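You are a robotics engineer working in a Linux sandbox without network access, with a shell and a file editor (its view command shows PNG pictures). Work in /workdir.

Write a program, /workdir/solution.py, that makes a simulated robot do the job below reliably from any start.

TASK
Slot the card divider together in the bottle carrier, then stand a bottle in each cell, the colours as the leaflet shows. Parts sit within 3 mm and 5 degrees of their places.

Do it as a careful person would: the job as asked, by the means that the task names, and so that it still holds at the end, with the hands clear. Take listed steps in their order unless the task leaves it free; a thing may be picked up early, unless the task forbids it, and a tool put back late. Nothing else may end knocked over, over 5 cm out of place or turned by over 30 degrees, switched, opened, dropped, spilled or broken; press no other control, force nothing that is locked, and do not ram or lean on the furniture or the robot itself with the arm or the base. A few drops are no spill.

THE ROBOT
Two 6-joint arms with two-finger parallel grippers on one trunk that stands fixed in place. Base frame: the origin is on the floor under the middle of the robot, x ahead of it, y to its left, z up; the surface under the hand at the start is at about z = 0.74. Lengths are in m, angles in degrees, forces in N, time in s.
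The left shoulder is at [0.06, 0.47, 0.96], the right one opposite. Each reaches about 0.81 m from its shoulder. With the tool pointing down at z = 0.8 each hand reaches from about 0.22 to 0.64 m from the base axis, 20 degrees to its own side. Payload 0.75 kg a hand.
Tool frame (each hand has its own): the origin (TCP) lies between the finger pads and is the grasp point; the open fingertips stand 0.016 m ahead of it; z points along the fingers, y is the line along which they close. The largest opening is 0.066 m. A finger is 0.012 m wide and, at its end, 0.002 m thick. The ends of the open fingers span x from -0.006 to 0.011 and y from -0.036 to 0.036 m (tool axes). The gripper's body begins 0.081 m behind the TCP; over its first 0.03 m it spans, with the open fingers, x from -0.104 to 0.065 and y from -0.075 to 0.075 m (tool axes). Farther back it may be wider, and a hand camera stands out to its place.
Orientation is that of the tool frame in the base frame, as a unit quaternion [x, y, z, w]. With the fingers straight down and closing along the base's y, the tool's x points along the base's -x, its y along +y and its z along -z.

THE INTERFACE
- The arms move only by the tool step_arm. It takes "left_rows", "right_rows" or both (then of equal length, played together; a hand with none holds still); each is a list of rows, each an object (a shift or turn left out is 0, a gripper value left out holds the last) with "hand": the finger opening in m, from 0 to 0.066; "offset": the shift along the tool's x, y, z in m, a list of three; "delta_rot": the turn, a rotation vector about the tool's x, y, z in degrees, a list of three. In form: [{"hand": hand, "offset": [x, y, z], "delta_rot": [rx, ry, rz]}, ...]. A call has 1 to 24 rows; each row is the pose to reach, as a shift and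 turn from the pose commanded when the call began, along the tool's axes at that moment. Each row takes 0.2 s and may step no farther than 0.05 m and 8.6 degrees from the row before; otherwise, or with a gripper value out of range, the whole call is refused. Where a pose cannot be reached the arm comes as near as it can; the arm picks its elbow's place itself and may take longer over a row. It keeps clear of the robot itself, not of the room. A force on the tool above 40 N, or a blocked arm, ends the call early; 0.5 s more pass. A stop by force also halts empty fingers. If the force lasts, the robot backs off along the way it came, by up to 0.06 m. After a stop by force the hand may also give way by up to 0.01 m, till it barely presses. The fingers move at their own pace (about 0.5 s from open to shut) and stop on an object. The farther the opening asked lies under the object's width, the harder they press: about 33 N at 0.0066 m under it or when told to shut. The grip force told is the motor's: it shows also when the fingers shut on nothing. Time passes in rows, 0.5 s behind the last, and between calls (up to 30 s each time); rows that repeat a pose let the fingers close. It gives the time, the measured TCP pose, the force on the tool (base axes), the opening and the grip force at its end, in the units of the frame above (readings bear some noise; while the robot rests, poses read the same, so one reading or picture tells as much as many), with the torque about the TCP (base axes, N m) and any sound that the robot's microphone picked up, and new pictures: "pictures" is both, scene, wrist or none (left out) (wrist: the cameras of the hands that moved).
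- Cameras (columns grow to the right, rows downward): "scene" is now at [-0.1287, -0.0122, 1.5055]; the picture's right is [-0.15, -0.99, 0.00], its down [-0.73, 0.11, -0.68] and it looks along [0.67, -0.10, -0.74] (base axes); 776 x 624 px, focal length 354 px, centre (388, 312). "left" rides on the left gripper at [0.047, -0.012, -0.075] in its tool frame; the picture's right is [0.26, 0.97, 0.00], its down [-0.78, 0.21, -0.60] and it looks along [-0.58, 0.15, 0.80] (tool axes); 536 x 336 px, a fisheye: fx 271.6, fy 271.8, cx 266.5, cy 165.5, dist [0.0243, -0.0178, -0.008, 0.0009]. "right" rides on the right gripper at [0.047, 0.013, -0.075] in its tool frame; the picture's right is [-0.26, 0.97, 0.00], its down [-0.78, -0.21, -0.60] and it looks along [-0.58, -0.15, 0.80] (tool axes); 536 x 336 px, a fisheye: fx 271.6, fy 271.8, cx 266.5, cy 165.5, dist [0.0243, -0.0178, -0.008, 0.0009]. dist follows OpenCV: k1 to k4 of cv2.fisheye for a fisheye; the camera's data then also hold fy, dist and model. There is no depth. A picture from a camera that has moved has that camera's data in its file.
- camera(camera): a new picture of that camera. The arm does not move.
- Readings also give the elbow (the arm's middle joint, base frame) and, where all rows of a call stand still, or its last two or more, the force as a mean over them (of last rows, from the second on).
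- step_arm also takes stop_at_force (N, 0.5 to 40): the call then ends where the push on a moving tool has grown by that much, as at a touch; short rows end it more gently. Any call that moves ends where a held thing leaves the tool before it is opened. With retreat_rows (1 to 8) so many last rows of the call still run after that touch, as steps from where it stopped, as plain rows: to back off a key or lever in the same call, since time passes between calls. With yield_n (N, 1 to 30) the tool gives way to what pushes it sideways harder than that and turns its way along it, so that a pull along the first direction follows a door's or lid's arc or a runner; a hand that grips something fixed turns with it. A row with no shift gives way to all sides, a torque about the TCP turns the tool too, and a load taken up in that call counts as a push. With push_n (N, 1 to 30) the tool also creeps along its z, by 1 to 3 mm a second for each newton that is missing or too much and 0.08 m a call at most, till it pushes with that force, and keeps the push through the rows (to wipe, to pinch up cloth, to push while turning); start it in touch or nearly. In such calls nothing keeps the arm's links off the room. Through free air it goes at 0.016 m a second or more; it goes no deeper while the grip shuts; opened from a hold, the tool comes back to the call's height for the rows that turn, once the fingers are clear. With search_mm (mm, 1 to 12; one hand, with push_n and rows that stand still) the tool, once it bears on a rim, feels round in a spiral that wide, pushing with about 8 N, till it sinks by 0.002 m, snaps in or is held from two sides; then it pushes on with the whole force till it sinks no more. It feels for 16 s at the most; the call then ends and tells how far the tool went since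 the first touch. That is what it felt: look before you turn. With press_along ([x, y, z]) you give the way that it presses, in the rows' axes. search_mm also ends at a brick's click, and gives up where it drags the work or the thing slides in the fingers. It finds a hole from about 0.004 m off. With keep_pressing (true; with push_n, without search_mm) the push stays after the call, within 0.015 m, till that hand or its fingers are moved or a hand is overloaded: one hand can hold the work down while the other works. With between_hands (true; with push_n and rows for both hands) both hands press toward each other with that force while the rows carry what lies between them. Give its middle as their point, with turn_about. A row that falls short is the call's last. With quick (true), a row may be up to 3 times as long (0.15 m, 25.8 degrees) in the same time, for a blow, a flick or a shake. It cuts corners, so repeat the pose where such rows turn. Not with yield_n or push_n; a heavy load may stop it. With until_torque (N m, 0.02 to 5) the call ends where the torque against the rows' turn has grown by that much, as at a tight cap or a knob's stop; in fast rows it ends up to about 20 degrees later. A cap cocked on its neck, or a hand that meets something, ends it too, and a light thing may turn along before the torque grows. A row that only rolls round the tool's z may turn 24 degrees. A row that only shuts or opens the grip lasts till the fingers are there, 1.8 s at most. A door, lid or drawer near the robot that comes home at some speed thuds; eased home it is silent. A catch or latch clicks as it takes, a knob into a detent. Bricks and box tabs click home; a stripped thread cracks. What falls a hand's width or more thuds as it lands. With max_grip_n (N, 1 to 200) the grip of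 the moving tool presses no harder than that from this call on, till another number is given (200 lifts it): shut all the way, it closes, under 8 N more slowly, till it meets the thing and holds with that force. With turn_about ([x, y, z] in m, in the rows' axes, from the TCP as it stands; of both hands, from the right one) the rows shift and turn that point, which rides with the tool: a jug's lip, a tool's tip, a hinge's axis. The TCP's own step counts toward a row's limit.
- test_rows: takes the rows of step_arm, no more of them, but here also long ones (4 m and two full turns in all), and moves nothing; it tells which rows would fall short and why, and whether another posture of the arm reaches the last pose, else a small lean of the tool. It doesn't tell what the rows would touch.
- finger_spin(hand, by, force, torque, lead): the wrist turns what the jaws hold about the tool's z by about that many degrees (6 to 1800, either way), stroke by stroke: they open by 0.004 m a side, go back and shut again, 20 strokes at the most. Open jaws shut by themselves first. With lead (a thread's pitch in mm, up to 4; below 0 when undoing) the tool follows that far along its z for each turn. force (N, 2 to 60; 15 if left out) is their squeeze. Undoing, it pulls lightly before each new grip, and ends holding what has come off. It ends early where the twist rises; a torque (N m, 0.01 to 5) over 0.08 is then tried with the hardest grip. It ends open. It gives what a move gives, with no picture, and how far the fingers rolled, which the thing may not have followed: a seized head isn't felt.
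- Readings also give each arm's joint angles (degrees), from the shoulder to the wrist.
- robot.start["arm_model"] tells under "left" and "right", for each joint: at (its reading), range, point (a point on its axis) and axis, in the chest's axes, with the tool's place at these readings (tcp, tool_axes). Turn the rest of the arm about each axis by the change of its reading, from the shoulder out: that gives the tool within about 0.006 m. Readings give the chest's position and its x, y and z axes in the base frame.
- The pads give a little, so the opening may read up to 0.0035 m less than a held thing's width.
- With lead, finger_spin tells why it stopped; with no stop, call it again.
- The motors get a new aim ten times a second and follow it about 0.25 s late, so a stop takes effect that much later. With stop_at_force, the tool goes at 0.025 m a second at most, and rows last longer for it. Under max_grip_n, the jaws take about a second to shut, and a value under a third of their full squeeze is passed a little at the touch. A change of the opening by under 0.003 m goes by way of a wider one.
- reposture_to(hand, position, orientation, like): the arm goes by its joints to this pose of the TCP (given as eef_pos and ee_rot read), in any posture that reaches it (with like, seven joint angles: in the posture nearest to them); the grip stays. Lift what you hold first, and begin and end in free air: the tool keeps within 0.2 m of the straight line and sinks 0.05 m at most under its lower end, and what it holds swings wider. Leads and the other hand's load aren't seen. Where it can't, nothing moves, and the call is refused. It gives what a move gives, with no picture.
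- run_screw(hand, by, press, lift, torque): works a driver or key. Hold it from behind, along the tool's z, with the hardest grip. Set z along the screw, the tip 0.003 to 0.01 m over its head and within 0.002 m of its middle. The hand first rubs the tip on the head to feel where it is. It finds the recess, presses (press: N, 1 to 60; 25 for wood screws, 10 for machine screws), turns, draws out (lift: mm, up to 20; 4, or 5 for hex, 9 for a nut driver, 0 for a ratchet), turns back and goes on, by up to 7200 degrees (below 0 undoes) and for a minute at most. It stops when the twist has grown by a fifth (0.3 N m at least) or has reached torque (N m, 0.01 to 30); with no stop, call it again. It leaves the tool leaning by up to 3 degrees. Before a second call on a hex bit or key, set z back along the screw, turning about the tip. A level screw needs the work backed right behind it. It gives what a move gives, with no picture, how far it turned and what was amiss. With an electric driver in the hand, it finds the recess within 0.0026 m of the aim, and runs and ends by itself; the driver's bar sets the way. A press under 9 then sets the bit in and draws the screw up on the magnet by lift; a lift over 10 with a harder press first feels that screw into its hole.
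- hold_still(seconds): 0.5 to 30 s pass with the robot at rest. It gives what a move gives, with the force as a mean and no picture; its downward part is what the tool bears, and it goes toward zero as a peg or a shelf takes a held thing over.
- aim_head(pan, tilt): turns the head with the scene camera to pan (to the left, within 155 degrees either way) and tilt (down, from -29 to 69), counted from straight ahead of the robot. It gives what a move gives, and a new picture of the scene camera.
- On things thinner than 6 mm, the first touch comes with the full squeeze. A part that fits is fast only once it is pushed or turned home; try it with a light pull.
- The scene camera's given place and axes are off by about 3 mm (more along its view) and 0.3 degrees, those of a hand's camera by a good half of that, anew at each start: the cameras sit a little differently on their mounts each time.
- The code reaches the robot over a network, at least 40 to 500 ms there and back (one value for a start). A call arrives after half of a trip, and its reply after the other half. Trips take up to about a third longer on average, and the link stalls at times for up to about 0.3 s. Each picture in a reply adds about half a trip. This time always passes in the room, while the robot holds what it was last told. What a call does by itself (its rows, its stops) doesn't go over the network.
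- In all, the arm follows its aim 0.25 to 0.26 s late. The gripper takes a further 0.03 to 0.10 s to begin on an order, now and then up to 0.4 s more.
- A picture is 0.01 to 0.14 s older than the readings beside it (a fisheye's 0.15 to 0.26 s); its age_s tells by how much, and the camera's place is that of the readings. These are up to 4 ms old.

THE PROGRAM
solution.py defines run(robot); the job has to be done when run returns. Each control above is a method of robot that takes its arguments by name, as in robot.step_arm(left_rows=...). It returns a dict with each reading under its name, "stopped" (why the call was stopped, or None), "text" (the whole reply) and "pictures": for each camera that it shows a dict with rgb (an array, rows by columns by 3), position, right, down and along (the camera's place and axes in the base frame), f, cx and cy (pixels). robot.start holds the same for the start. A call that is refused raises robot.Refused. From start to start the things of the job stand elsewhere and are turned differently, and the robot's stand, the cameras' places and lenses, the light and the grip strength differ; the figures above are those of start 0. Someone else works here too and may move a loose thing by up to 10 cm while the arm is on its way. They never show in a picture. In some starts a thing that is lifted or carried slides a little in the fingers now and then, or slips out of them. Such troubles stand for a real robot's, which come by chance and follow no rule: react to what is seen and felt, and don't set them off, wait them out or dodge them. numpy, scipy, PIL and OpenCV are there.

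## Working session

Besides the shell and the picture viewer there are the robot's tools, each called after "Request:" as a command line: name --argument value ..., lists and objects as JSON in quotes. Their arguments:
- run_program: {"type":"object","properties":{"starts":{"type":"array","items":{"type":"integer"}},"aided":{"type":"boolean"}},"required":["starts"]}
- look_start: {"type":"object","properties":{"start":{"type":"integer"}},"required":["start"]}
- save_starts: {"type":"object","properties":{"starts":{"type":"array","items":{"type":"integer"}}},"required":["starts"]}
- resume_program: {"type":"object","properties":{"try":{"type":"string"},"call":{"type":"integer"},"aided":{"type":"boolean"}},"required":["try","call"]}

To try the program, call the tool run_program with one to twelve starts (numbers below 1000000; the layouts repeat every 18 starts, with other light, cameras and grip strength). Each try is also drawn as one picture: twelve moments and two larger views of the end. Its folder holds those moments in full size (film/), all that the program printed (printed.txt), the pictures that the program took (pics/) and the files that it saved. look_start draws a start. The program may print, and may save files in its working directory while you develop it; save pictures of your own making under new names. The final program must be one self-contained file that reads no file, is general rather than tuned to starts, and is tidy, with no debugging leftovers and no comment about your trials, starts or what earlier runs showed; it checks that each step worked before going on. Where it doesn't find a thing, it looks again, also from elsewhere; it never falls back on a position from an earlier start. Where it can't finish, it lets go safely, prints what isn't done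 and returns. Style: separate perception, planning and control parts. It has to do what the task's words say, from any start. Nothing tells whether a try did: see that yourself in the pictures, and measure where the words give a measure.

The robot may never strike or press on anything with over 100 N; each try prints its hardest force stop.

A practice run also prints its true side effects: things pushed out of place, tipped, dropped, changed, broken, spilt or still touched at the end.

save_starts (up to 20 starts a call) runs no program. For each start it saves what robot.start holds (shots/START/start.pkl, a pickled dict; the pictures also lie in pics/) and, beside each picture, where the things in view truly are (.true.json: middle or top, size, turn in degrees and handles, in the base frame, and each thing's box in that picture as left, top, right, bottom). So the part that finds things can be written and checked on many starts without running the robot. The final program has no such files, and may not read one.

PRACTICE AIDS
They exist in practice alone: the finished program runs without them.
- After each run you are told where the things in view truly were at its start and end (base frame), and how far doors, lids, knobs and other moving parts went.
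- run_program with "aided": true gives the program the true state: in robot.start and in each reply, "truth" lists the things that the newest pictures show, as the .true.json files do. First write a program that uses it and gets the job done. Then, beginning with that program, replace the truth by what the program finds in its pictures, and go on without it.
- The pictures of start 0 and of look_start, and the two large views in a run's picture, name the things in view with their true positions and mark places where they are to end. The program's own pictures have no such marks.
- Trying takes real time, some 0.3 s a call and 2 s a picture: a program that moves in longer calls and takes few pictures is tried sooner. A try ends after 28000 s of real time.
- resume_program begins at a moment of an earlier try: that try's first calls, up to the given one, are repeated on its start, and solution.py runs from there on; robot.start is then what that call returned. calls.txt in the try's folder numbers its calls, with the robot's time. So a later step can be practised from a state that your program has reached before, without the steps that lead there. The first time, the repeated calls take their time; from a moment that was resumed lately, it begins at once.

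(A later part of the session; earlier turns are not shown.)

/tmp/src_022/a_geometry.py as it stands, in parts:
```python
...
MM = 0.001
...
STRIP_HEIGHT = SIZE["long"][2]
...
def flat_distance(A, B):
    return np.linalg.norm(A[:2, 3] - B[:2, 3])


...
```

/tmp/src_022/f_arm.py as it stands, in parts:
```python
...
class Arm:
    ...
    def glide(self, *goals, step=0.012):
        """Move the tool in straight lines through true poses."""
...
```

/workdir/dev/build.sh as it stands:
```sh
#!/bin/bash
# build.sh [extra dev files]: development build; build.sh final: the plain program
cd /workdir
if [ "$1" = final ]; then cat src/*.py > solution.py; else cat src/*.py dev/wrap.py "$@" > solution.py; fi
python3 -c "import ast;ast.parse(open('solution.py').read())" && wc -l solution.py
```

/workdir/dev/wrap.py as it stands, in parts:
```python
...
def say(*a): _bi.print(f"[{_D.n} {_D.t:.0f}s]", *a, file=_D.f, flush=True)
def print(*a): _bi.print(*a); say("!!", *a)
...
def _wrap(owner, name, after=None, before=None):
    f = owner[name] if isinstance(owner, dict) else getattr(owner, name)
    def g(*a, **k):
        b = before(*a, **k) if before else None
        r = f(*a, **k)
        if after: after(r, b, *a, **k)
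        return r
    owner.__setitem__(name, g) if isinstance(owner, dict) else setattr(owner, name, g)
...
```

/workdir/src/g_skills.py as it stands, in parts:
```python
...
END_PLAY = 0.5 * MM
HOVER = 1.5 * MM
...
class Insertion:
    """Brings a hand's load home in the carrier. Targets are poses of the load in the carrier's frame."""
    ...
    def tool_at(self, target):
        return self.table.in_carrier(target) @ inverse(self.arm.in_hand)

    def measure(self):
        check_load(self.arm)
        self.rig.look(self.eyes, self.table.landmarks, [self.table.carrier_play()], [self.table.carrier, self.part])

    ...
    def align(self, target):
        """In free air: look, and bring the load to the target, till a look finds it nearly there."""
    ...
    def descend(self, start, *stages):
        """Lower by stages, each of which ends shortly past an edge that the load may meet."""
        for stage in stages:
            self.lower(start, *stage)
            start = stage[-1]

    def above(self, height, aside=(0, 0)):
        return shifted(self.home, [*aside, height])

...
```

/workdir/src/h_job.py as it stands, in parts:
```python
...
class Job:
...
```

```bash
cd /workdir && for s in 316 106 109 320 323 325; do echo == $s; grep -E "PLAN|RETRIES|!!|SEAT" runs/030_start$s/trace.txt | grep -v bottle | cut -c1-170 | head -24; done
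```

```text
== 316
[60 116s] PLAN 0.2s ('long strip', array([641.1, 237.1, 740. ]), 'long grooves', [('left', 42, 3.1)])
[71 151s] PLAN 0.1s ('long strip', array([636.9, 237.9, 900.4]), 'long grooves', [('left', 42, 1.6)])
[91 182s] SEAT long strip long grooves 0.4 [-0.6  0.1 -0.3] err[-0.3 -0.9 -0.8] lean 0.5/0
[91 182s] PLAN 0.3s ('short strip', array([501.7, 156.1, 740. ]), 'middle slot', [('left', 54, 4.9)])
[102 209s] PLAN 0.0s ('short strip', array([502.9, 155.7, 900.3]), 'middle slot', [('left', 54, 2.7)])
[136 256s] !! Trouble: the short strip is blocked on its way into the middle slot.
[140 264s] PLAN 0.0s ('short strip', array([507.6, -36.8, 902.2]), 'middle slot', [('left', 53, 1.0)])
[171 299s] !! Trouble: the short strip is blocked on its way into the middle slot.
[175 306s] PLAN 0.1s ('short strip', array([493. , -29.2, 901.1]), 'middle slot', [('left', 52, 1.0)])
[192 328s] RETRIES short 5 54
[203 341s] RETRIES short 10 48
[214 353s] SEAT short strip middle slot 0.9 [0.1 0.7 0.1] err[-0.   0.9 -0.4] lean 0.2/0
[214 353s] PLAN 0.1s ('short strip', array([501.6, 225.6, 740. ]), 'right slot', [('left', 42, 2.0)])
[224 371s] PLAN 0.1s ('short strip', array([503.2, 224.6, 900.9]), 'right slot', [('left', 42, 0.9)])
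[248 404s] SEAT short strip right slot 0.2 [0.  0.1 0. ] err[ 0.4 -0.  -0.5] lean 0.2/0
[248 404s] PLAN 0.1s ('short strip', array([501.5, 295.4, 740. ]), 'left slot', [('left', 28, 1.9)])
[258 424s] PLAN 0.0s ('short strip', array([503.4, 295.5, 900.1]), 'left slot', [('left', 28, 0.6)])
[275 447s] RETRIES short 5 54
[287 461s] SEAT short strip left slot 0.3 [-0.1  0.  -0.2] err[-0.3  0.1 -0.7] lean 0.2/0
== 106
[60 124s] PLAN 0.2s ('long strip', array([600.5, 278.5, 740. ]), 'long grooves', [('left', 35, 0.8)])
[71 158s] PLAN 0.1s ('long strip', array([599.1, 277.2, 900.7]), 'long grooves', [('left', 35, 0.5)])
[90 190s] SEAT long strip long grooves 0.8 [-0.6  0.1  0.6] err[-0.5 -1.   0.1] lean 0.2/0
[90 190s] PLAN 0.1s ('short strip', array([460.5, 197.8, 740. ]), 'middle slot', [('left', 35, 1.5)])
[101 219s] PLAN 0.0s ('short strip', array([459.5, 199.8, 900.6]), 'middle slot', [('left', 35, 0.7)])
[132 259s] !! Trouble: the short strip is blocked on its way into the middle slot.
[136 266s] PLAN 0.0s ('short strip', array([468.2,   1.9, 899.8]), 'middle slot', [('left', 34, 0.6)])
[160 299s] SEAT short strip middle slot 0.9 [-0.4  0.4  0.3] err[ 0.3  0.4 -0.2] lean 0.5/0
[160 299s] PLAN 0.1s ('short strip', array([460.1, 268.5, 740. ]), 'right slot', [('left', 42, 2.2)])
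[170 319s] PLAN 0.0s ('short strip', array([460.2, 269.1, 900.2]), 'right slot', [('left', 42, 0.9)])
[194 353s] SEAT short strip right slot 0.2 [-0.1 -0.  -0. ] err[ 1.   0.1 -0.5] lean 0.2/0
[194 353s] PLAN 0.1s ('short strip', array([460.4, 338.4, 740. ]), 'left slot', [('left', 28, 1.8)])
[205 379s] PLAN 0.0s ('short strip', array([460.3, 338.8, 902.7]), 'left slot', [('left', 28, 0.9)])
[206 380s] !! Trouble: the left arm stopped: stopped in row 1 (left hand): the held thing left the tool; the commanded pose is now the measured one.
[236 438s] PLAN 0.1s ('short strip', array([455.4, 341.2, 740. ]), 'left slot', [('left', 28, 1.8)])
[247 465s] PLAN 0.0s ('short strip', array([455.1, 346.3, 902.1]), 'left slot', [('left', 28, 0.9)])
[276 512s] SEAT short strip left slot 0.3 [-0.2 -0.  -0. ] err[-0.1 -0.  -0.5] lean 0.2/0
== 109
[62 141s] PLAN 0.3s ('long strip', array([587.4, 286.4, 740. ]), 'long grooves', [('left', 35, 0.8)])
[73 177s] PLAN 0.1s ('long strip', array([586.7, 285.9, 899.9]), 'long grooves', [('left', 35, 0.4)])
[93 214s] SEAT long strip long grooves 0.7 [-0.7 -0.  -0.2] err[-0.6 -1.  -0.7] lean 0.1/0
[93 214s] PLAN 0.1s ('short strip', array([447.9, 206.2, 740. ]), 'middle slot', [('left', 35, 1.4)])
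[104 243s] PLAN 0.1s ('short strip', array([447.8, 207.2, 898.6]), 'middle slot', [('left', 35, 0.8)])
[131 293s] SEAT short strip middle slot 0.7 [-0.5  0.2  0.4] err[-0.6  0.1 -0.1] lean 0.1/0
[131 293s] PLAN 0.2s ('short strip', array([447.3, 275.5, 740. ]), 'right slot', [('left', 35, 4.3)])
[141 316s] PLAN 0.0s ('short strip', array([446. , 274.9, 900.3]), 'right slot', [('left', 35, 3.3)])
[149 337s] !! Trouble: the left arm does not reach.
[152 341s] PLAN 0.2s ('short strip', array([458.1, -36.1, 902.6]), 'right slot', [('left', 34, 3.5)])
[159 353s] !! Trouble: the left arm does not reach.
[162 357s] PLAN 0.1s ('short strip', array([457. , -33.3, 907.5]), 'right slot', [('left', 34, 3.4)])
[169 369s] !! Trouble: the left arm does not reach.
[172 373s] PLAN 0.3s ('short strip', array([456.8, -33.4, 900.4]), 'right slot', [('left', 34, 3.5)])
[179 386s] !! Trouble: the left arm does not reach.
[182 390s] PLAN 0.0s ('short strip', array([456. , -32.5, 900.7]), 'right slot', [('left', 34, 3.4)])
[189 402s] !! Trouble: the left arm does not reach.
[192 406s] PLAN 0.2s ('short strip', array([457.2, -33.5, 901.7]), 'right slot', [('left', 34, 3.5)])
[199 418s] !! Trouble: the left arm does not reach.
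[202 422s] PLAN 0.2s ('short strip', array([455.7, -33.5, 900.9]), 'right slot', [('left', 34, 3.7)])
[214 441s] RETRIES short 5 77
[224 453s] !! Trouble: the left arm does not reach.
[239 487s] !! Not done: nothing sits in the right slot, left slot, back cell 2, back cell 3, back cell 1, back cell 4, front cell 2, front cell 3, front cell 1, front cel
== 320
[64 129s] PLAN 0.3s ('long strip', array([589.7, 377.3, 740. ]), 'long grooves', [('left', 35, 0.9)])
[75 164s] PLAN 0.1s ('long strip', array([587. , 379.7, 901.4]), 'long grooves', [('left', 35, 0.5)])
[95 198s] SEAT long strip long grooves 0.5 [-0.8 -0.1 -0.4] err[-0.4 -1.1 -0.9] lean 0.5/0
[95 198s] PLAN 0.3s ('short strip', array([449.1, 297. , 740. ]), 'middle slot', [('left', 12, 4.8)])
[106 225s] PLAN 0.0s ('short strip', array([446.8, 296.1, 900.1]), 'middle slot', [('left', 12, 1.7)])
[146 286s] !! Trouble: the short strip is blocked on its way into the middle slot.
[150 293s] PLAN 0.1s None
[150 293s] !! Trouble: no way to fill the middle slot.
[152 295s] PLAN 0.1s None
[152 295s] !! Trouble: no way to fill the middle slot.
[154 298s] PLAN 0.1s None
[154 298s] !! Trouble: no way to fill the middle slot.
[156 300s] PLAN 0.2s None
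[156 300s] !! Trouble: no way to fill the middle slot.
[158 302s] PLAN 0.2s None
[158 302s] !! Trouble: no way to fill the middle slot.
[160 305s] PLAN 0.1s None
[160 305s] !! Trouble: no way to fill the middle slot.
[174 332s] !! Not done: nothing sits in the middle slot, right slot, left slot, back cell 2, back cell 3, back cell 1, back cell 4, front cell 2, front cell 3, front cell
== 323
[60 108s] PLAN 0.2s ('long strip', array([650.3, 279.4, 740. ]), 'long grooves', [('left', 35, 1.1)])
[71 140s] PLAN 0.1s ('long strip', array([647.9, 278.7, 898.2]), 'long grooves', [('left', 35, 0.5)])
[91 171s] SEAT long strip long grooves 0.6 [-0.6 -0.2  0.2] err[-0.5 -1.1 -0.3] lean 0.2/0
[112 212s] PLAN 0.1s ('short strip', array([510.1, 198.8, 740. ]), 'middle slot', [('left', 35, 1.7)])
[123 236s] PLAN 0.0s ('short strip', array([506. , 198.5, 899.2]), 'middle slot', [('left', 35, 0.8)])
[155 275s] !! Trouble: the short strip is blocked on its way into the middle slot.
[159 282s] PLAN 0.0s ('short strip', array([518.8,   1.1, 900.4]), 'middle slot', [('left', 34, 0.6)])
[183 310s] SEAT short strip middle slot 0.6 [-0.4 -0.   0.2] err[ 0.5  0.1 -0.3] lean 0.2/0
[183 310s] PLAN 0.1s ('short strip', array([509.9, 268.8, 740. ]), 'right slot', [('left', 42, 3.0)])
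[193 328s] PLAN 0.0s ('short strip', array([508.7, 268.3, 899.8]), 'right slot', [('left', 42, 1.4)])
[215 361s] RETRIES short 5 54
[227 374s] SEAT short strip right slot 0.7 [-0.4  0.4  0.2] err[ 1.  -0.6 -0.3] lean 0.2/0
[227 374s] PLAN 0.1s ('short strip', array([509.9, 338.7, 740. ]), 'left slot', [('left', 20, 2.7)])
[238 398s] PLAN 0.0s ('short strip', array([507.3, 338.8, 900.7]), 'left slot', [('left', 20, 0.9)])
[263 432s] SEAT short strip left slot 0.5 [-0.2  0.3  0.3] err[ 0.3 -0.6 -0.2] lean 0.2/0
== 325
[62 131s] PLAN 0.3s ('long strip', array([589.1, 282.2, 740. ]), 'long grooves', [('left', 35, 0.8)])
[73 165s] PLAN 0.1s ('long strip', array([586. , 281.9, 899.2]), 'long grooves', [('left', 35, 0.5)])
[92 196s] SEAT long strip long grooves 0.7 [-0.9  0.2  0.1] err[-0.7  0.2 -0.4] lean 0.3/0
[92 196s] PLAN 0.1s ('short strip', array([449. , 201.8, 740. ]), 'middle slot', [('left', 35, 1.4)])
[103 225s] PLAN 0.1s ('short strip', array([446. , 204.3, 899.9]), 'middle slot', [('left', 35, 0.7)])
[127 258s] SEAT short strip middle slot 0.9 [-0.3  0.6  0.3] err[ 0.5  0.7 -0.2] lean 0.3/0
[127 258s] PLAN 0.2s ('short strip', array([449.3, 271.8, 740. ]), 'right slot', [('left', 42, 4.1)])
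[137 279s] PLAN 0.0s ('short strip', array([447.3, 272.5, 900. ]), 'right slot', [('left', 42, 3.0)])
[173 330s] !! Trouble: the short strip is blocked on its way into the right slot.
[176 336s] PLAN 0.2s ('short strip', array([454.9, -41.1, 898.9]), 'right slot', [('left', 41, 1.1), ('right', 35, 2.1)])
[189 367s] PLAN 0.1s ('short strip', array([343.4, -48.2, 909.5]), 'right slot', [('right', 35, 1.9)])
[221 425s] SEAT short strip right slot 0.7 [-0.4  0.1  0.2] err[ 0.5  0.9 -0.3] lean 0.5/0
[221 425s] PLAN 0.1s ('short strip', array([449.3, 341.9, 740. ]), 'left slot', [('left', 28, 1.8)])
[231 446s] PLAN 0.0s ('short strip', array([448.5, 342.3, 901.4]), 'left slot', [('left', 28, 0.9)])
[258 495s] SEAT short strip left slot 0.5 [-0.3 -0.4  0.1] err[-0.3 -0.3 -0.4] lean 0.3/0
```

```bash
cd /workdir && awk -F'[][ ]' '$2>=102 && $2<=136' runs/030_start106/trace.txt | cut -c1-230 | sed -e 's/| mat.*| long/| long/' | head -60
```

```text
[102 222s]     mv l 10 [445.4  -2.6 979.4] e [ 0.6  2.  -1.9  0.2  0.1 -0.1] F [-2.6, 5.2, -2.0] q [-61.  40.  52.  32.  73. 113.]
[103 224s]     mv r 4 [ 485.9 -130.   873.3] e [ 0.2  0.2  0.6  0.1 -0.  -0.1] F [4.0, 2.7, -1.7] q [ 31.  38.  74.  26.  63. -86.]
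[104 226s]     mv l 5 [445.4  -2.6 921.4] e [ 1.1  0.6  0.6 -0.2 -0.1  0.1] F [0.9, -0.8, 0.9] q [-61.  42.  60.  34.  65. 107.]
[107 227s]   look True short strip [0.96, 0.66] err[-0.3  0.4  0.1] lean 0.2/0 | carrier [0.88, 0.83] true[0.465, -0.001]-90 off[10.4 -1.7  0.5] | mat [0.95, 0.95]  moved [-0.2  1.  -0.2 -0.1 -0.1 -0.1] [ 0.1 -0.4 -0.   0.1  0.1  
[107 227s]       miss [-1.4 -0.2 16.5] [-1.1 -0.2 16.7]
[108 231s]     mv l 7 [446.4  -2.6 890.1] e [-0.4 -0.4  0.6 -0.1  0.1 -0.1] F [-0.1, -0.7, 0.0] q [-61.  44.  61.  35.  61. 104.]
[108 231s]       miss [ 0.5 -0.6  0.7] [ 0.6 -0.6  0.4]
[109 233s]     mv l 4 [452.4  -2.6 880.8] e [-0.1 -0.2  1.  -0.1 -0.1 -0.1] F [-2.9, 5.2, 0.2] q [-59.  47.  56.  28.  65. 111.]
[109 233s]       miss [ 0.2 -0.1  0.9] [ 0.5 -0.1  1. ]
[112 234s]   look True short strip [0.89, 0.89] err[-0.9  0.7  0.2] lean 5.8/6 | carrier [0.92, 0.84] true[0.465, -0.001]-90 off[10.3 -1.9  0.5] | mat [0.75, 0.95]  moved [ 0.   0.6  0.1 -0.  -0.1 -0. ] [ 0.  -0.3  0.1 -0.   0.   
[113 238s]     mv l 4 [455.1  -2.9 870.1] e [-1.7 -1.4  7.  -0.2 -0.3 -0.3] F [-6.0, 6.8, 6.1] q [-59.  48.  55.  28.  64. 110.]
[113 238s]       miss [ 1.5 -1.4  6.8] [ 2.  -1.3  7.3]
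[114 239s]     mv l 1 [452.1  -2.9 881.1] e [ 0.2  0.2 -1.7  0.2  0.2  0.2] F [-0.2, 0.7, -2.4] q [-59.  48.  55.  27.  65. 111.]
[117 240s]   look True short strip [0.9, 0.78] err[-0.7  0.   0.6] lean 5.9/6 | carrier [0.91, 0.89] true[0.463, 0.0]-91 off[10.8 -1.6 -0.5] | mat [0.95, 0.95]  moved [-0.   0.2 -0.2 -0.  -0.1 -0. ] [-0.1 -0.2 -0.5 -0.  -0.   0. ]
[118 244s]     mv l 4 [454.3  -0.8 870.3] e [-2.7 -4.1  6.6 -0.3 -0.3 -0.2] F [-7.5, 8.5, 6.7] q [-59.  48.  55.  27.  64. 111.]
[118 244s]       miss [ 3.8 -1.8  6.5] [ 4.1 -1.8  6.9]
[119 245s]     mv l 2 [450.9  -1.4 881.3] e [-0.1 -1.1 -3.1  0.1 -0.  -0. ] F [4.1, -7.1, -2.3] q [-59.  47.  56.  27.  65. 111.]
[122 246s]   look True short strip [0.91, 0.85] err[-0.8  0.1  0.7] lean 5.6/6 | carrier [0.91, 0.82] true[0.462, 0.001]-91 off[10.4 -1.3 -0.5] | mat [0.95, 0.95]  moved [ 0.2  0.3 -0.4 -0.  -0.1 -0. ] [-0.1 -0.2 -0.5 -0.  -0.   0
[123 250s]     mv l 4 [453.6   1.6 870.1] e [-3.2 -4.8  5.9 -0.6 -0.2 -0.4] F [-5.2, 4.7, 3.6] q [-59.  47.  57.  27.  63. 112.]
[123 250s]       miss [ 3.7 -1.7  5.7] [ 4.4 -1.6  6.1]
[124 251s]     mv l 2 [449.5   0.1 881.1] e [-0.4 -0.1 -3.4  0.3  0.2  0.2] F [0.5, -0.8, -3.2] q [-59.  47.  56.  27.  65. 112.]
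[127 252s]   look True short strip [0.92, 0.85] err[-0.6  1.3  1.1] lean 6.1/6 | carrier [0.91, 0.84] true[0.46, 0.005]-92 off[10.3 -2.3 -1.5] | mat [0.95, 0.95]  moved [ 0.4  0.1 -0.9 -0.  -0.1 -0. ] [-0.3 -0.3 -1.  -0.1 -0.1  0.
[128 256s]     mv l 5 [452.3   5.9 869.9] e [-3.4 -5.5  5.6 -0.3 -0.3 -0.6] F [-6.5, 6.3, 3.7] q [-59.  46.  59.  27.  62. 113.]
[128 256s]       miss [ 2.9 -1.   5.4] [ 4. -1.  6.]
[129 257s]     mv l 2 [447.5   3.4 880.9] e [-0.  -1.4 -1.8 -0.1 -0.  -0.2] F [2.7, -5.0, -2.1] q [-59.  45.  59.  27.  63. 113.]
[132 259s]   look True short strip [0.91, 0.87] err[-0.8 -0.   0.7] lean 5.7/6 | carrier [0.94, 0.84] true[0.458, 0.005]-92 off[10.6 -1.2 -0.5] | mat [0.95, 0.96]  moved [ 0.1  0.3 -0.4  0.  -0.1 -0.1] [-0.2 -0.1 -0.4 -0.  -0.1  0
[132 259s] !! Trouble: the short strip is blocked on its way into the middle slot.
[133 263s]     mv l 7 [447.1   2.6 976.3] e [-0.4  0.5 -3.4  0.1  0.1  0.1] F [0.5, 0.6, -1.8] q [-59.  42.  46.  24.  77. 120.]
[135 265s]     mv r 5 [ 486.3 -131.5  932. ] e [ 0.2  0.4 -0.9  0.  -0.1  0.5] F [0.4, 1.2, -1.5] q [ 31.  34.  69.  24.  71. -82.]
[136 266s] PLAN 0.0s ('short strip', array([468.2,   1.9, 899.8]), 'middle slot', [('left', 34, 0.6)])
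```

```bash
cd /workdir && python3 - <<'E'
import pickle
s,log=pickle.load(open('runs/030_start106/log.pkl','rb'))
for i,(n,k,o) in enumerate(log):
    if 106<i<112 and isinstance(o,dict) and o.get('truth') and o.get('pictures'):
        for t in o['truth']:
            if 'strip' in t['name'] or 'carrier' in t['name']: print(i,t)
        break
E
ls runs/030_start106 runs/030_start106/pics | head -30
```

```text
110 {'name': 'long divider strip', 'centre': [0.465, 0.0, 0.787], 'size': [0.196, 0.003, 0.082], 'yaw': -90.0, 'tilt': 0, 'foot_top_z': [0.746, 0.828]}
110 {'name': 'short divider strip', 'centre': [0.469, -0.002, 0.848], 'size': [0.096, 0.003, 0.082], 'yaw': 0.0, 'tilt': 6, 'foot_top_z': [0.803, 0.894]}
110 {'name': 'short divider strip', 'centre': [0.45, 0.27, 0.781], 'size': [0.096, 0.003, 0.082], 'yaw': 0.0, 'tilt': 0, 'foot_top_z': [0.74, 0.822]}
110 {'name': 'short divider strip', 'centre': [0.45, 0.34, 0.781], 'size': [0.096, 0.003, 0.082], 'yaw': 0.0, 'tilt': 0, 'foot_top_z': [0.74, 0.822]}
110 {'name': 'bottle carrier', 'centre': [0.465, -0.001, 0.769], 'size': [0.205, 0.105, 0.055], 'yaw': -90.0, 'tilt': 0, 'foot_top_z': [0.742, 0.797]}
runs/030_start106:
calls.txt
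film
film.png
log.pkl
pics
printed.txt
solution.py
trace.txt

runs/030_start106/pics:
000_left.json
000_left.png
000_right.json
000_right.png
000_scene.json
000_scene.png
006_scene.json
006_scene.png
007_scene.json
007_scene.png
011_right.json
011_right.png
016_right.json
016_right.png
020_right.json
020_right.png
024_right.json
024_right.png
028_right.json
```

```bash
cd /workdir && awk -F'[][ ]' '$2>=95 && $2<=132' runs/030_start320/trace.txt | sed -e 's/| carrier.*moved/ moved/' | cut -c1-260 | head -60
```

```text
[95 198s]   look True long strip [0.82, 0.65] err[-0.4 -1.1 -0.9] lean 0.5/0  moved [-0.3  0.6 -0.2 -0.  -0.1  0. ] [-0.1 -0.2  0.1  0.   0.  -0.1] [-0.1 -2.7  0.   0.   0.  -0. ] [-0.9 -2.8 -0.4 -0.   0.5  0.1]
[95 198s] SEAT long strip long grooves 0.5 [-0.8 -0.1 -0.4] err[-0.4 -1.1 -0.9] lean 0.5/0
[95 198s] PLAN 0.3s ('short strip', array([449.1, 297. , 740. ]), 'middle slot', [('left', 12, 4.8)])
[97 210s]     mv l 42 [420.1 296.9 974. ] e [ 0.2 -0.2 -0.5  0.1 -0.   0.5] F [2.9, -1.8, -1.4] q [-29.   4. 102.   9.  65. 148.]
[99 211s]   look True short strip [0.96] err[ 0.6 -1.6 -0.5] lean 0.0/0 moved [-0.1  0.1 -0.  -0.1 -0.   0. ] [-0.  -0.6  0.   0.   0.  -0.2]
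[100 215s]     mv l 9 [420.1 296.5 847. ] e [ 0.7  1.1  0.9  0.3 -0.1  0.3] F [0.7, 0.6, 1.4] q [-29.  16. 114.  12.  42. 145.]
[102 216s]   look True short strip [0.94] err[ 0.3 -1.8 -0.5] lean 0.0/0 moved [-0.   0.1 -0.1 -0.2 -0.   0. ] [-0.3 -0.3  0.   0.   0.  -0.1]
[103 219s]     mv l 6 [419.8 296.2 812. ] e [0.3 0.2 0.2 0.2 0.2 0.2] F [0.9, 0.3, 0.5] q [-29.  20. 115.  13.  37. 143.]
[104 220s]     grip l 0.0 0.0021 e [-0.3  0.  -0.4 -0.1  0.  -0. ] F [-1.4, 1.8, 0.2]
[105 222s]     mv l 8 [420.4 296.3 842.2] e [-0.5  0.1 -0.4 -0.1  0.1 -0. ] F [-0.6, 0.2, -2.1] q [-29.  16. 114.  11.  42. 145.]
[106 225s]     mv l 9 [419.9 296.4 973.9] e [-1.5 -0.5 -1.7  0.1  0.4 -0.4] F [-0.6, -0.6, -2.0] q [-29.   5. 102.   9.  66. 149.]
[106 225s] PLAN 0.0s ('short strip', array([446.8, 296.1, 900.1]), 'middle slot', [('left', 12, 1.7)])
[108 233s]     mv r 31 [ 308.2 -570.4 1075.7] e [ 1.4 -0.3  0.1  0.  -0.1  0.5] F [2.6, -0.7, 0.7] q [-20. -20. 108.   0.  88.  75.]
[109 236s]     mv l 10 [434.6  96.  979.8] e [-0.7  0.1 -1.   0.2  0.1 -0.3] F [-3.7, 4.6, -0.9] q [-48.  31.  61.  11.  82. 131.]
[110 241s]     mv r 24 [320.8 -78.8 924.9] e [-1.5 -1.9 -3.  -0.4  0.5 -0.3] F [-0.6, -1.3, 0.9] q [ 54.  10. 109.   9.  33.  -3.]
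[111 243s]     mv l 5 [434.6  96.  921.8] e [-0.9 -0.8  0.7 -0.2  0.2 -0.1] F [1.1, -1.3, 1.5] q [-48.  33.  69.  11.  72. 129.]
[114 244s]   look True short strip [0.76, 0.61] err[ 0.3 -1.5 -1.1] lean 10.4/13  moved [-0.1  0.6 -0.2  0.   0.1  0.1] [-0.4  0.2  0.   0.1 -0.  -0.1] [ 0.3 -0.4  0.   0.   0.   0.1] [-0.3 -0.4 -3.  -0.1 10.2  0.3]
[114 244s]       miss [  0.7 -14.3  17.8] [  0.5 -15.9   0.4]
[115 248s]     mv l 6 [434.6  96.5 908.7] e [-0.3 -1.1  0.3 -0.3  0.1  0.1] F [4.4, -3.6, -1.3] q [-51.  30.  79.  22.  60. 120.]
[118 249s]   look True short strip [0.73, 0.62] err[-0.5 -1.2 -0.5] lean 1.6/2  moved [ 0.   0.5  0.1 -0.   0.   0.1] [-0.3  0.1 -0.   0.   0.  -0. ] [-0. -0.  0.  0.  0. -0.] [ 0.7  0.4  1.1 -0.1  1.5  0.2]
[118 249s]       miss [ 1.6 -1.6  2.3] [ 1.3 -1.7 -0.3]
[119 253s]     mv l 5 [434.   96.5 892.8] e [ 0.4  0.3  1.  -0.2 -0.2  0.1] F [0.9, 0.3, 2.1] q [-52.  30.  82.  25.  56. 118.]
[119 253s]       miss [-0.   0.6  1. ] [-0.1  0.6  1.3]
[120 254s]     mv l 4 [440.3  96.5 883.5] e [-1.1 -0.4 -0.2  0.1  0.   0. ] F [-2.6, 3.2, -0.1] q [-50.  34.  77.  18.  61. 124.]
[120 254s]       miss [ 0.3 -1.1 -0.2] [ 0.2 -1.1 -0.2]
[123 256s]   look True short strip [0.79, 0.51] err[-0.5 -1.3 -0.5] lean 6.7/7  moved [ 0.1  0.4  0.1 -0.   0.   0.1] [-0.3  0.2 -0.1  0.   0.  -0. ] [-0.1 -0.1 -0.   0.   0.   0. ] [ 0.5  0.3 -0.1 -0.2  0.6  0.1]
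[124 259s]     mv l 4 [442.7  96.4 872.8] e [-1.2 -0.9 -0.4  0.2  0.3 -0.1] F [-3.6, 2.9, 0.3] q [-50.  35.  77.  19.  60. 124.]
[124 259s]       miss [ 0.7 -1.5 -0.3] [ 0.8 -1.6 -0.7]
[125 261s]     mv l 4 [435.4  96.3 864.1] e [-0.6 -0.7 -0.2 -0.2  0.3 -0. ] F [1.9, -3.5, 0.3] q [-52.  33.  84.  27.  53. 115.]
[125 261s]       miss [ 1.  -1.  -0.1] [ 1.  -1.  -0.6]
[126 263s]     mv l 6 [432.9  96.3 845.1] e [ 0.4  0.2  0.8 -0.3 -0.1  0.3] F [0.8, -0.5, 1.9] q [-52.  34.  85.  28.  50. 113.]
[126 263s]       miss [0.2 0.6 0.8] [-0.2  0.6  0.9]
[127 265s]     mv l 6 [432.9  96.3 821.6] e [ 0.8 -1.4 11.2 -0.8 -0.2  0.2] F [-1.6, 3.7, 18.3] q [-52.  35.  86.  29.  48. 112.]
[127 265s]       miss [ 2.5  1.1 11.2] [ 2.1  1.1 11.6]
[128 266s]     mv l 3 [432.9  96.3 845.1] e [-0.5 -0.1 -2.1 -0.   0.1 -0. ] F [0.4, -0.7, -3.4] q [-52.  34.  85.  28.  50. 113.]
[131 267s]   look True short strip [0.75, 0.55] err[-0.  -0.9 -0.4] lean 0.2/0  moved [ 0.1  0.3  0.4 -0.  -0.   0. ] [-0.1 -0.2 -0.2 -0.   0.  -0. ] [-0.5 -0.3  0.   0.   0.  -0.2] [-0.4  0.5  0.7 -0.1  0.2 -0.1]
[132 271s]     mv l 6 [432.5  96.8 821.3] e [ 0.5 -2.1 12.9 -0.8 -0.4  0.1] F [-0.8, 3.9, 18.1] q [-52.  35.  86.  29.  47. 111.]
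[132 271s]       miss [ 2.4  0.6 12.8] [ 2.2  0.6 13.5]
```

```bash
cd /workdir && cp -r src /tmp/src_030 && cat > dev/x/nose.py <<'E'
# dev only: repeats the short strips' insertion with several paths
def _variant(s, v):
    n, back = s.nosing, -END_PLAY * s.home[:2, 0]
    t = {"A": 4, "B": 4, "C": 3, "D": 0, "E": 5}[v] * MM
    poised = n(-5 * MM, 2.3 * MM if t else END_PLAY, t)
    over = s.above(STRIP_HEIGHT + 6 * MM)
    s.align(over)
    s.descend(over, [s.above(STRIP_HEIGHT - 9 * MM)], [poised])
    s.measure()
    first = {"A": [[n(3 * MM, 2.3 * MM, t), n(6 * MM, -1.3 * MM, t)], [n(7 * MM, -1.5 * MM, 0.0)]],
             "B": [[n(2.5 * MM, 2.3 * MM, t), n(3.5 * MM, -1.3 * MM, t), n(9 * MM, -1.3 * MM, 0.0)]],
             "E": [[n(3 * MM, 2.3 * MM, t), n(4 * MM, -1.3 * MM, t), n(9 * MM, -1.3 * MM, 0.0)]],
             "C": [[n(2 * MM, 2 * MM, t), n(3 * MM, -1 * MM, t), n(9 * MM, -1 * MM, 0.0)]],
             "D": [[n(9 * MM, END_PLAY, 0.0)]]}[v]
    s.descend(poised, *first, [s.above(0.025)], [s.above(HOVER)])
_slot0 = Insertion.slot_strip
class _N: k = 0
def _slot(s):
    if s.part.kind == "long": return _slot0(s)
    for i in range(8):
        v = "ABCDE"[_N.k % 5] if i < 7 else "B"; _N.k += i < 7
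        if i:
            s.arm.glide(s.tool_at(s.above(0.104)), step=8 * MM)
        s.measure(); c = s.table.carrier.pose; say("TRIAL", v); ok = True
        try: _variant(s, v)
        except Trouble as e:
            ok = False; say("FAILED", e)
            if i == 7 or "blocked" not in str(e): raise
        s.measure()
        say("RESULT", v, ok, "%.1f" % (flat_distance(c, s.table.carrier.pose) / MM))
Insertion.slot_strip = _slot
_work0 = Job.work
def _work(job):
    class _Next(BaseException): pass
    def nxt(r, b, *a):
        if job.table.places[3].part: raise _Next
    _wrap(Job, "step", nxt)
    try: _work0(job)
    except _Next: print("DIVIDER OK")
Job.work = _work
E
dev/build.sh dev/x/nose.py
```

```text
2460 solution.py
```

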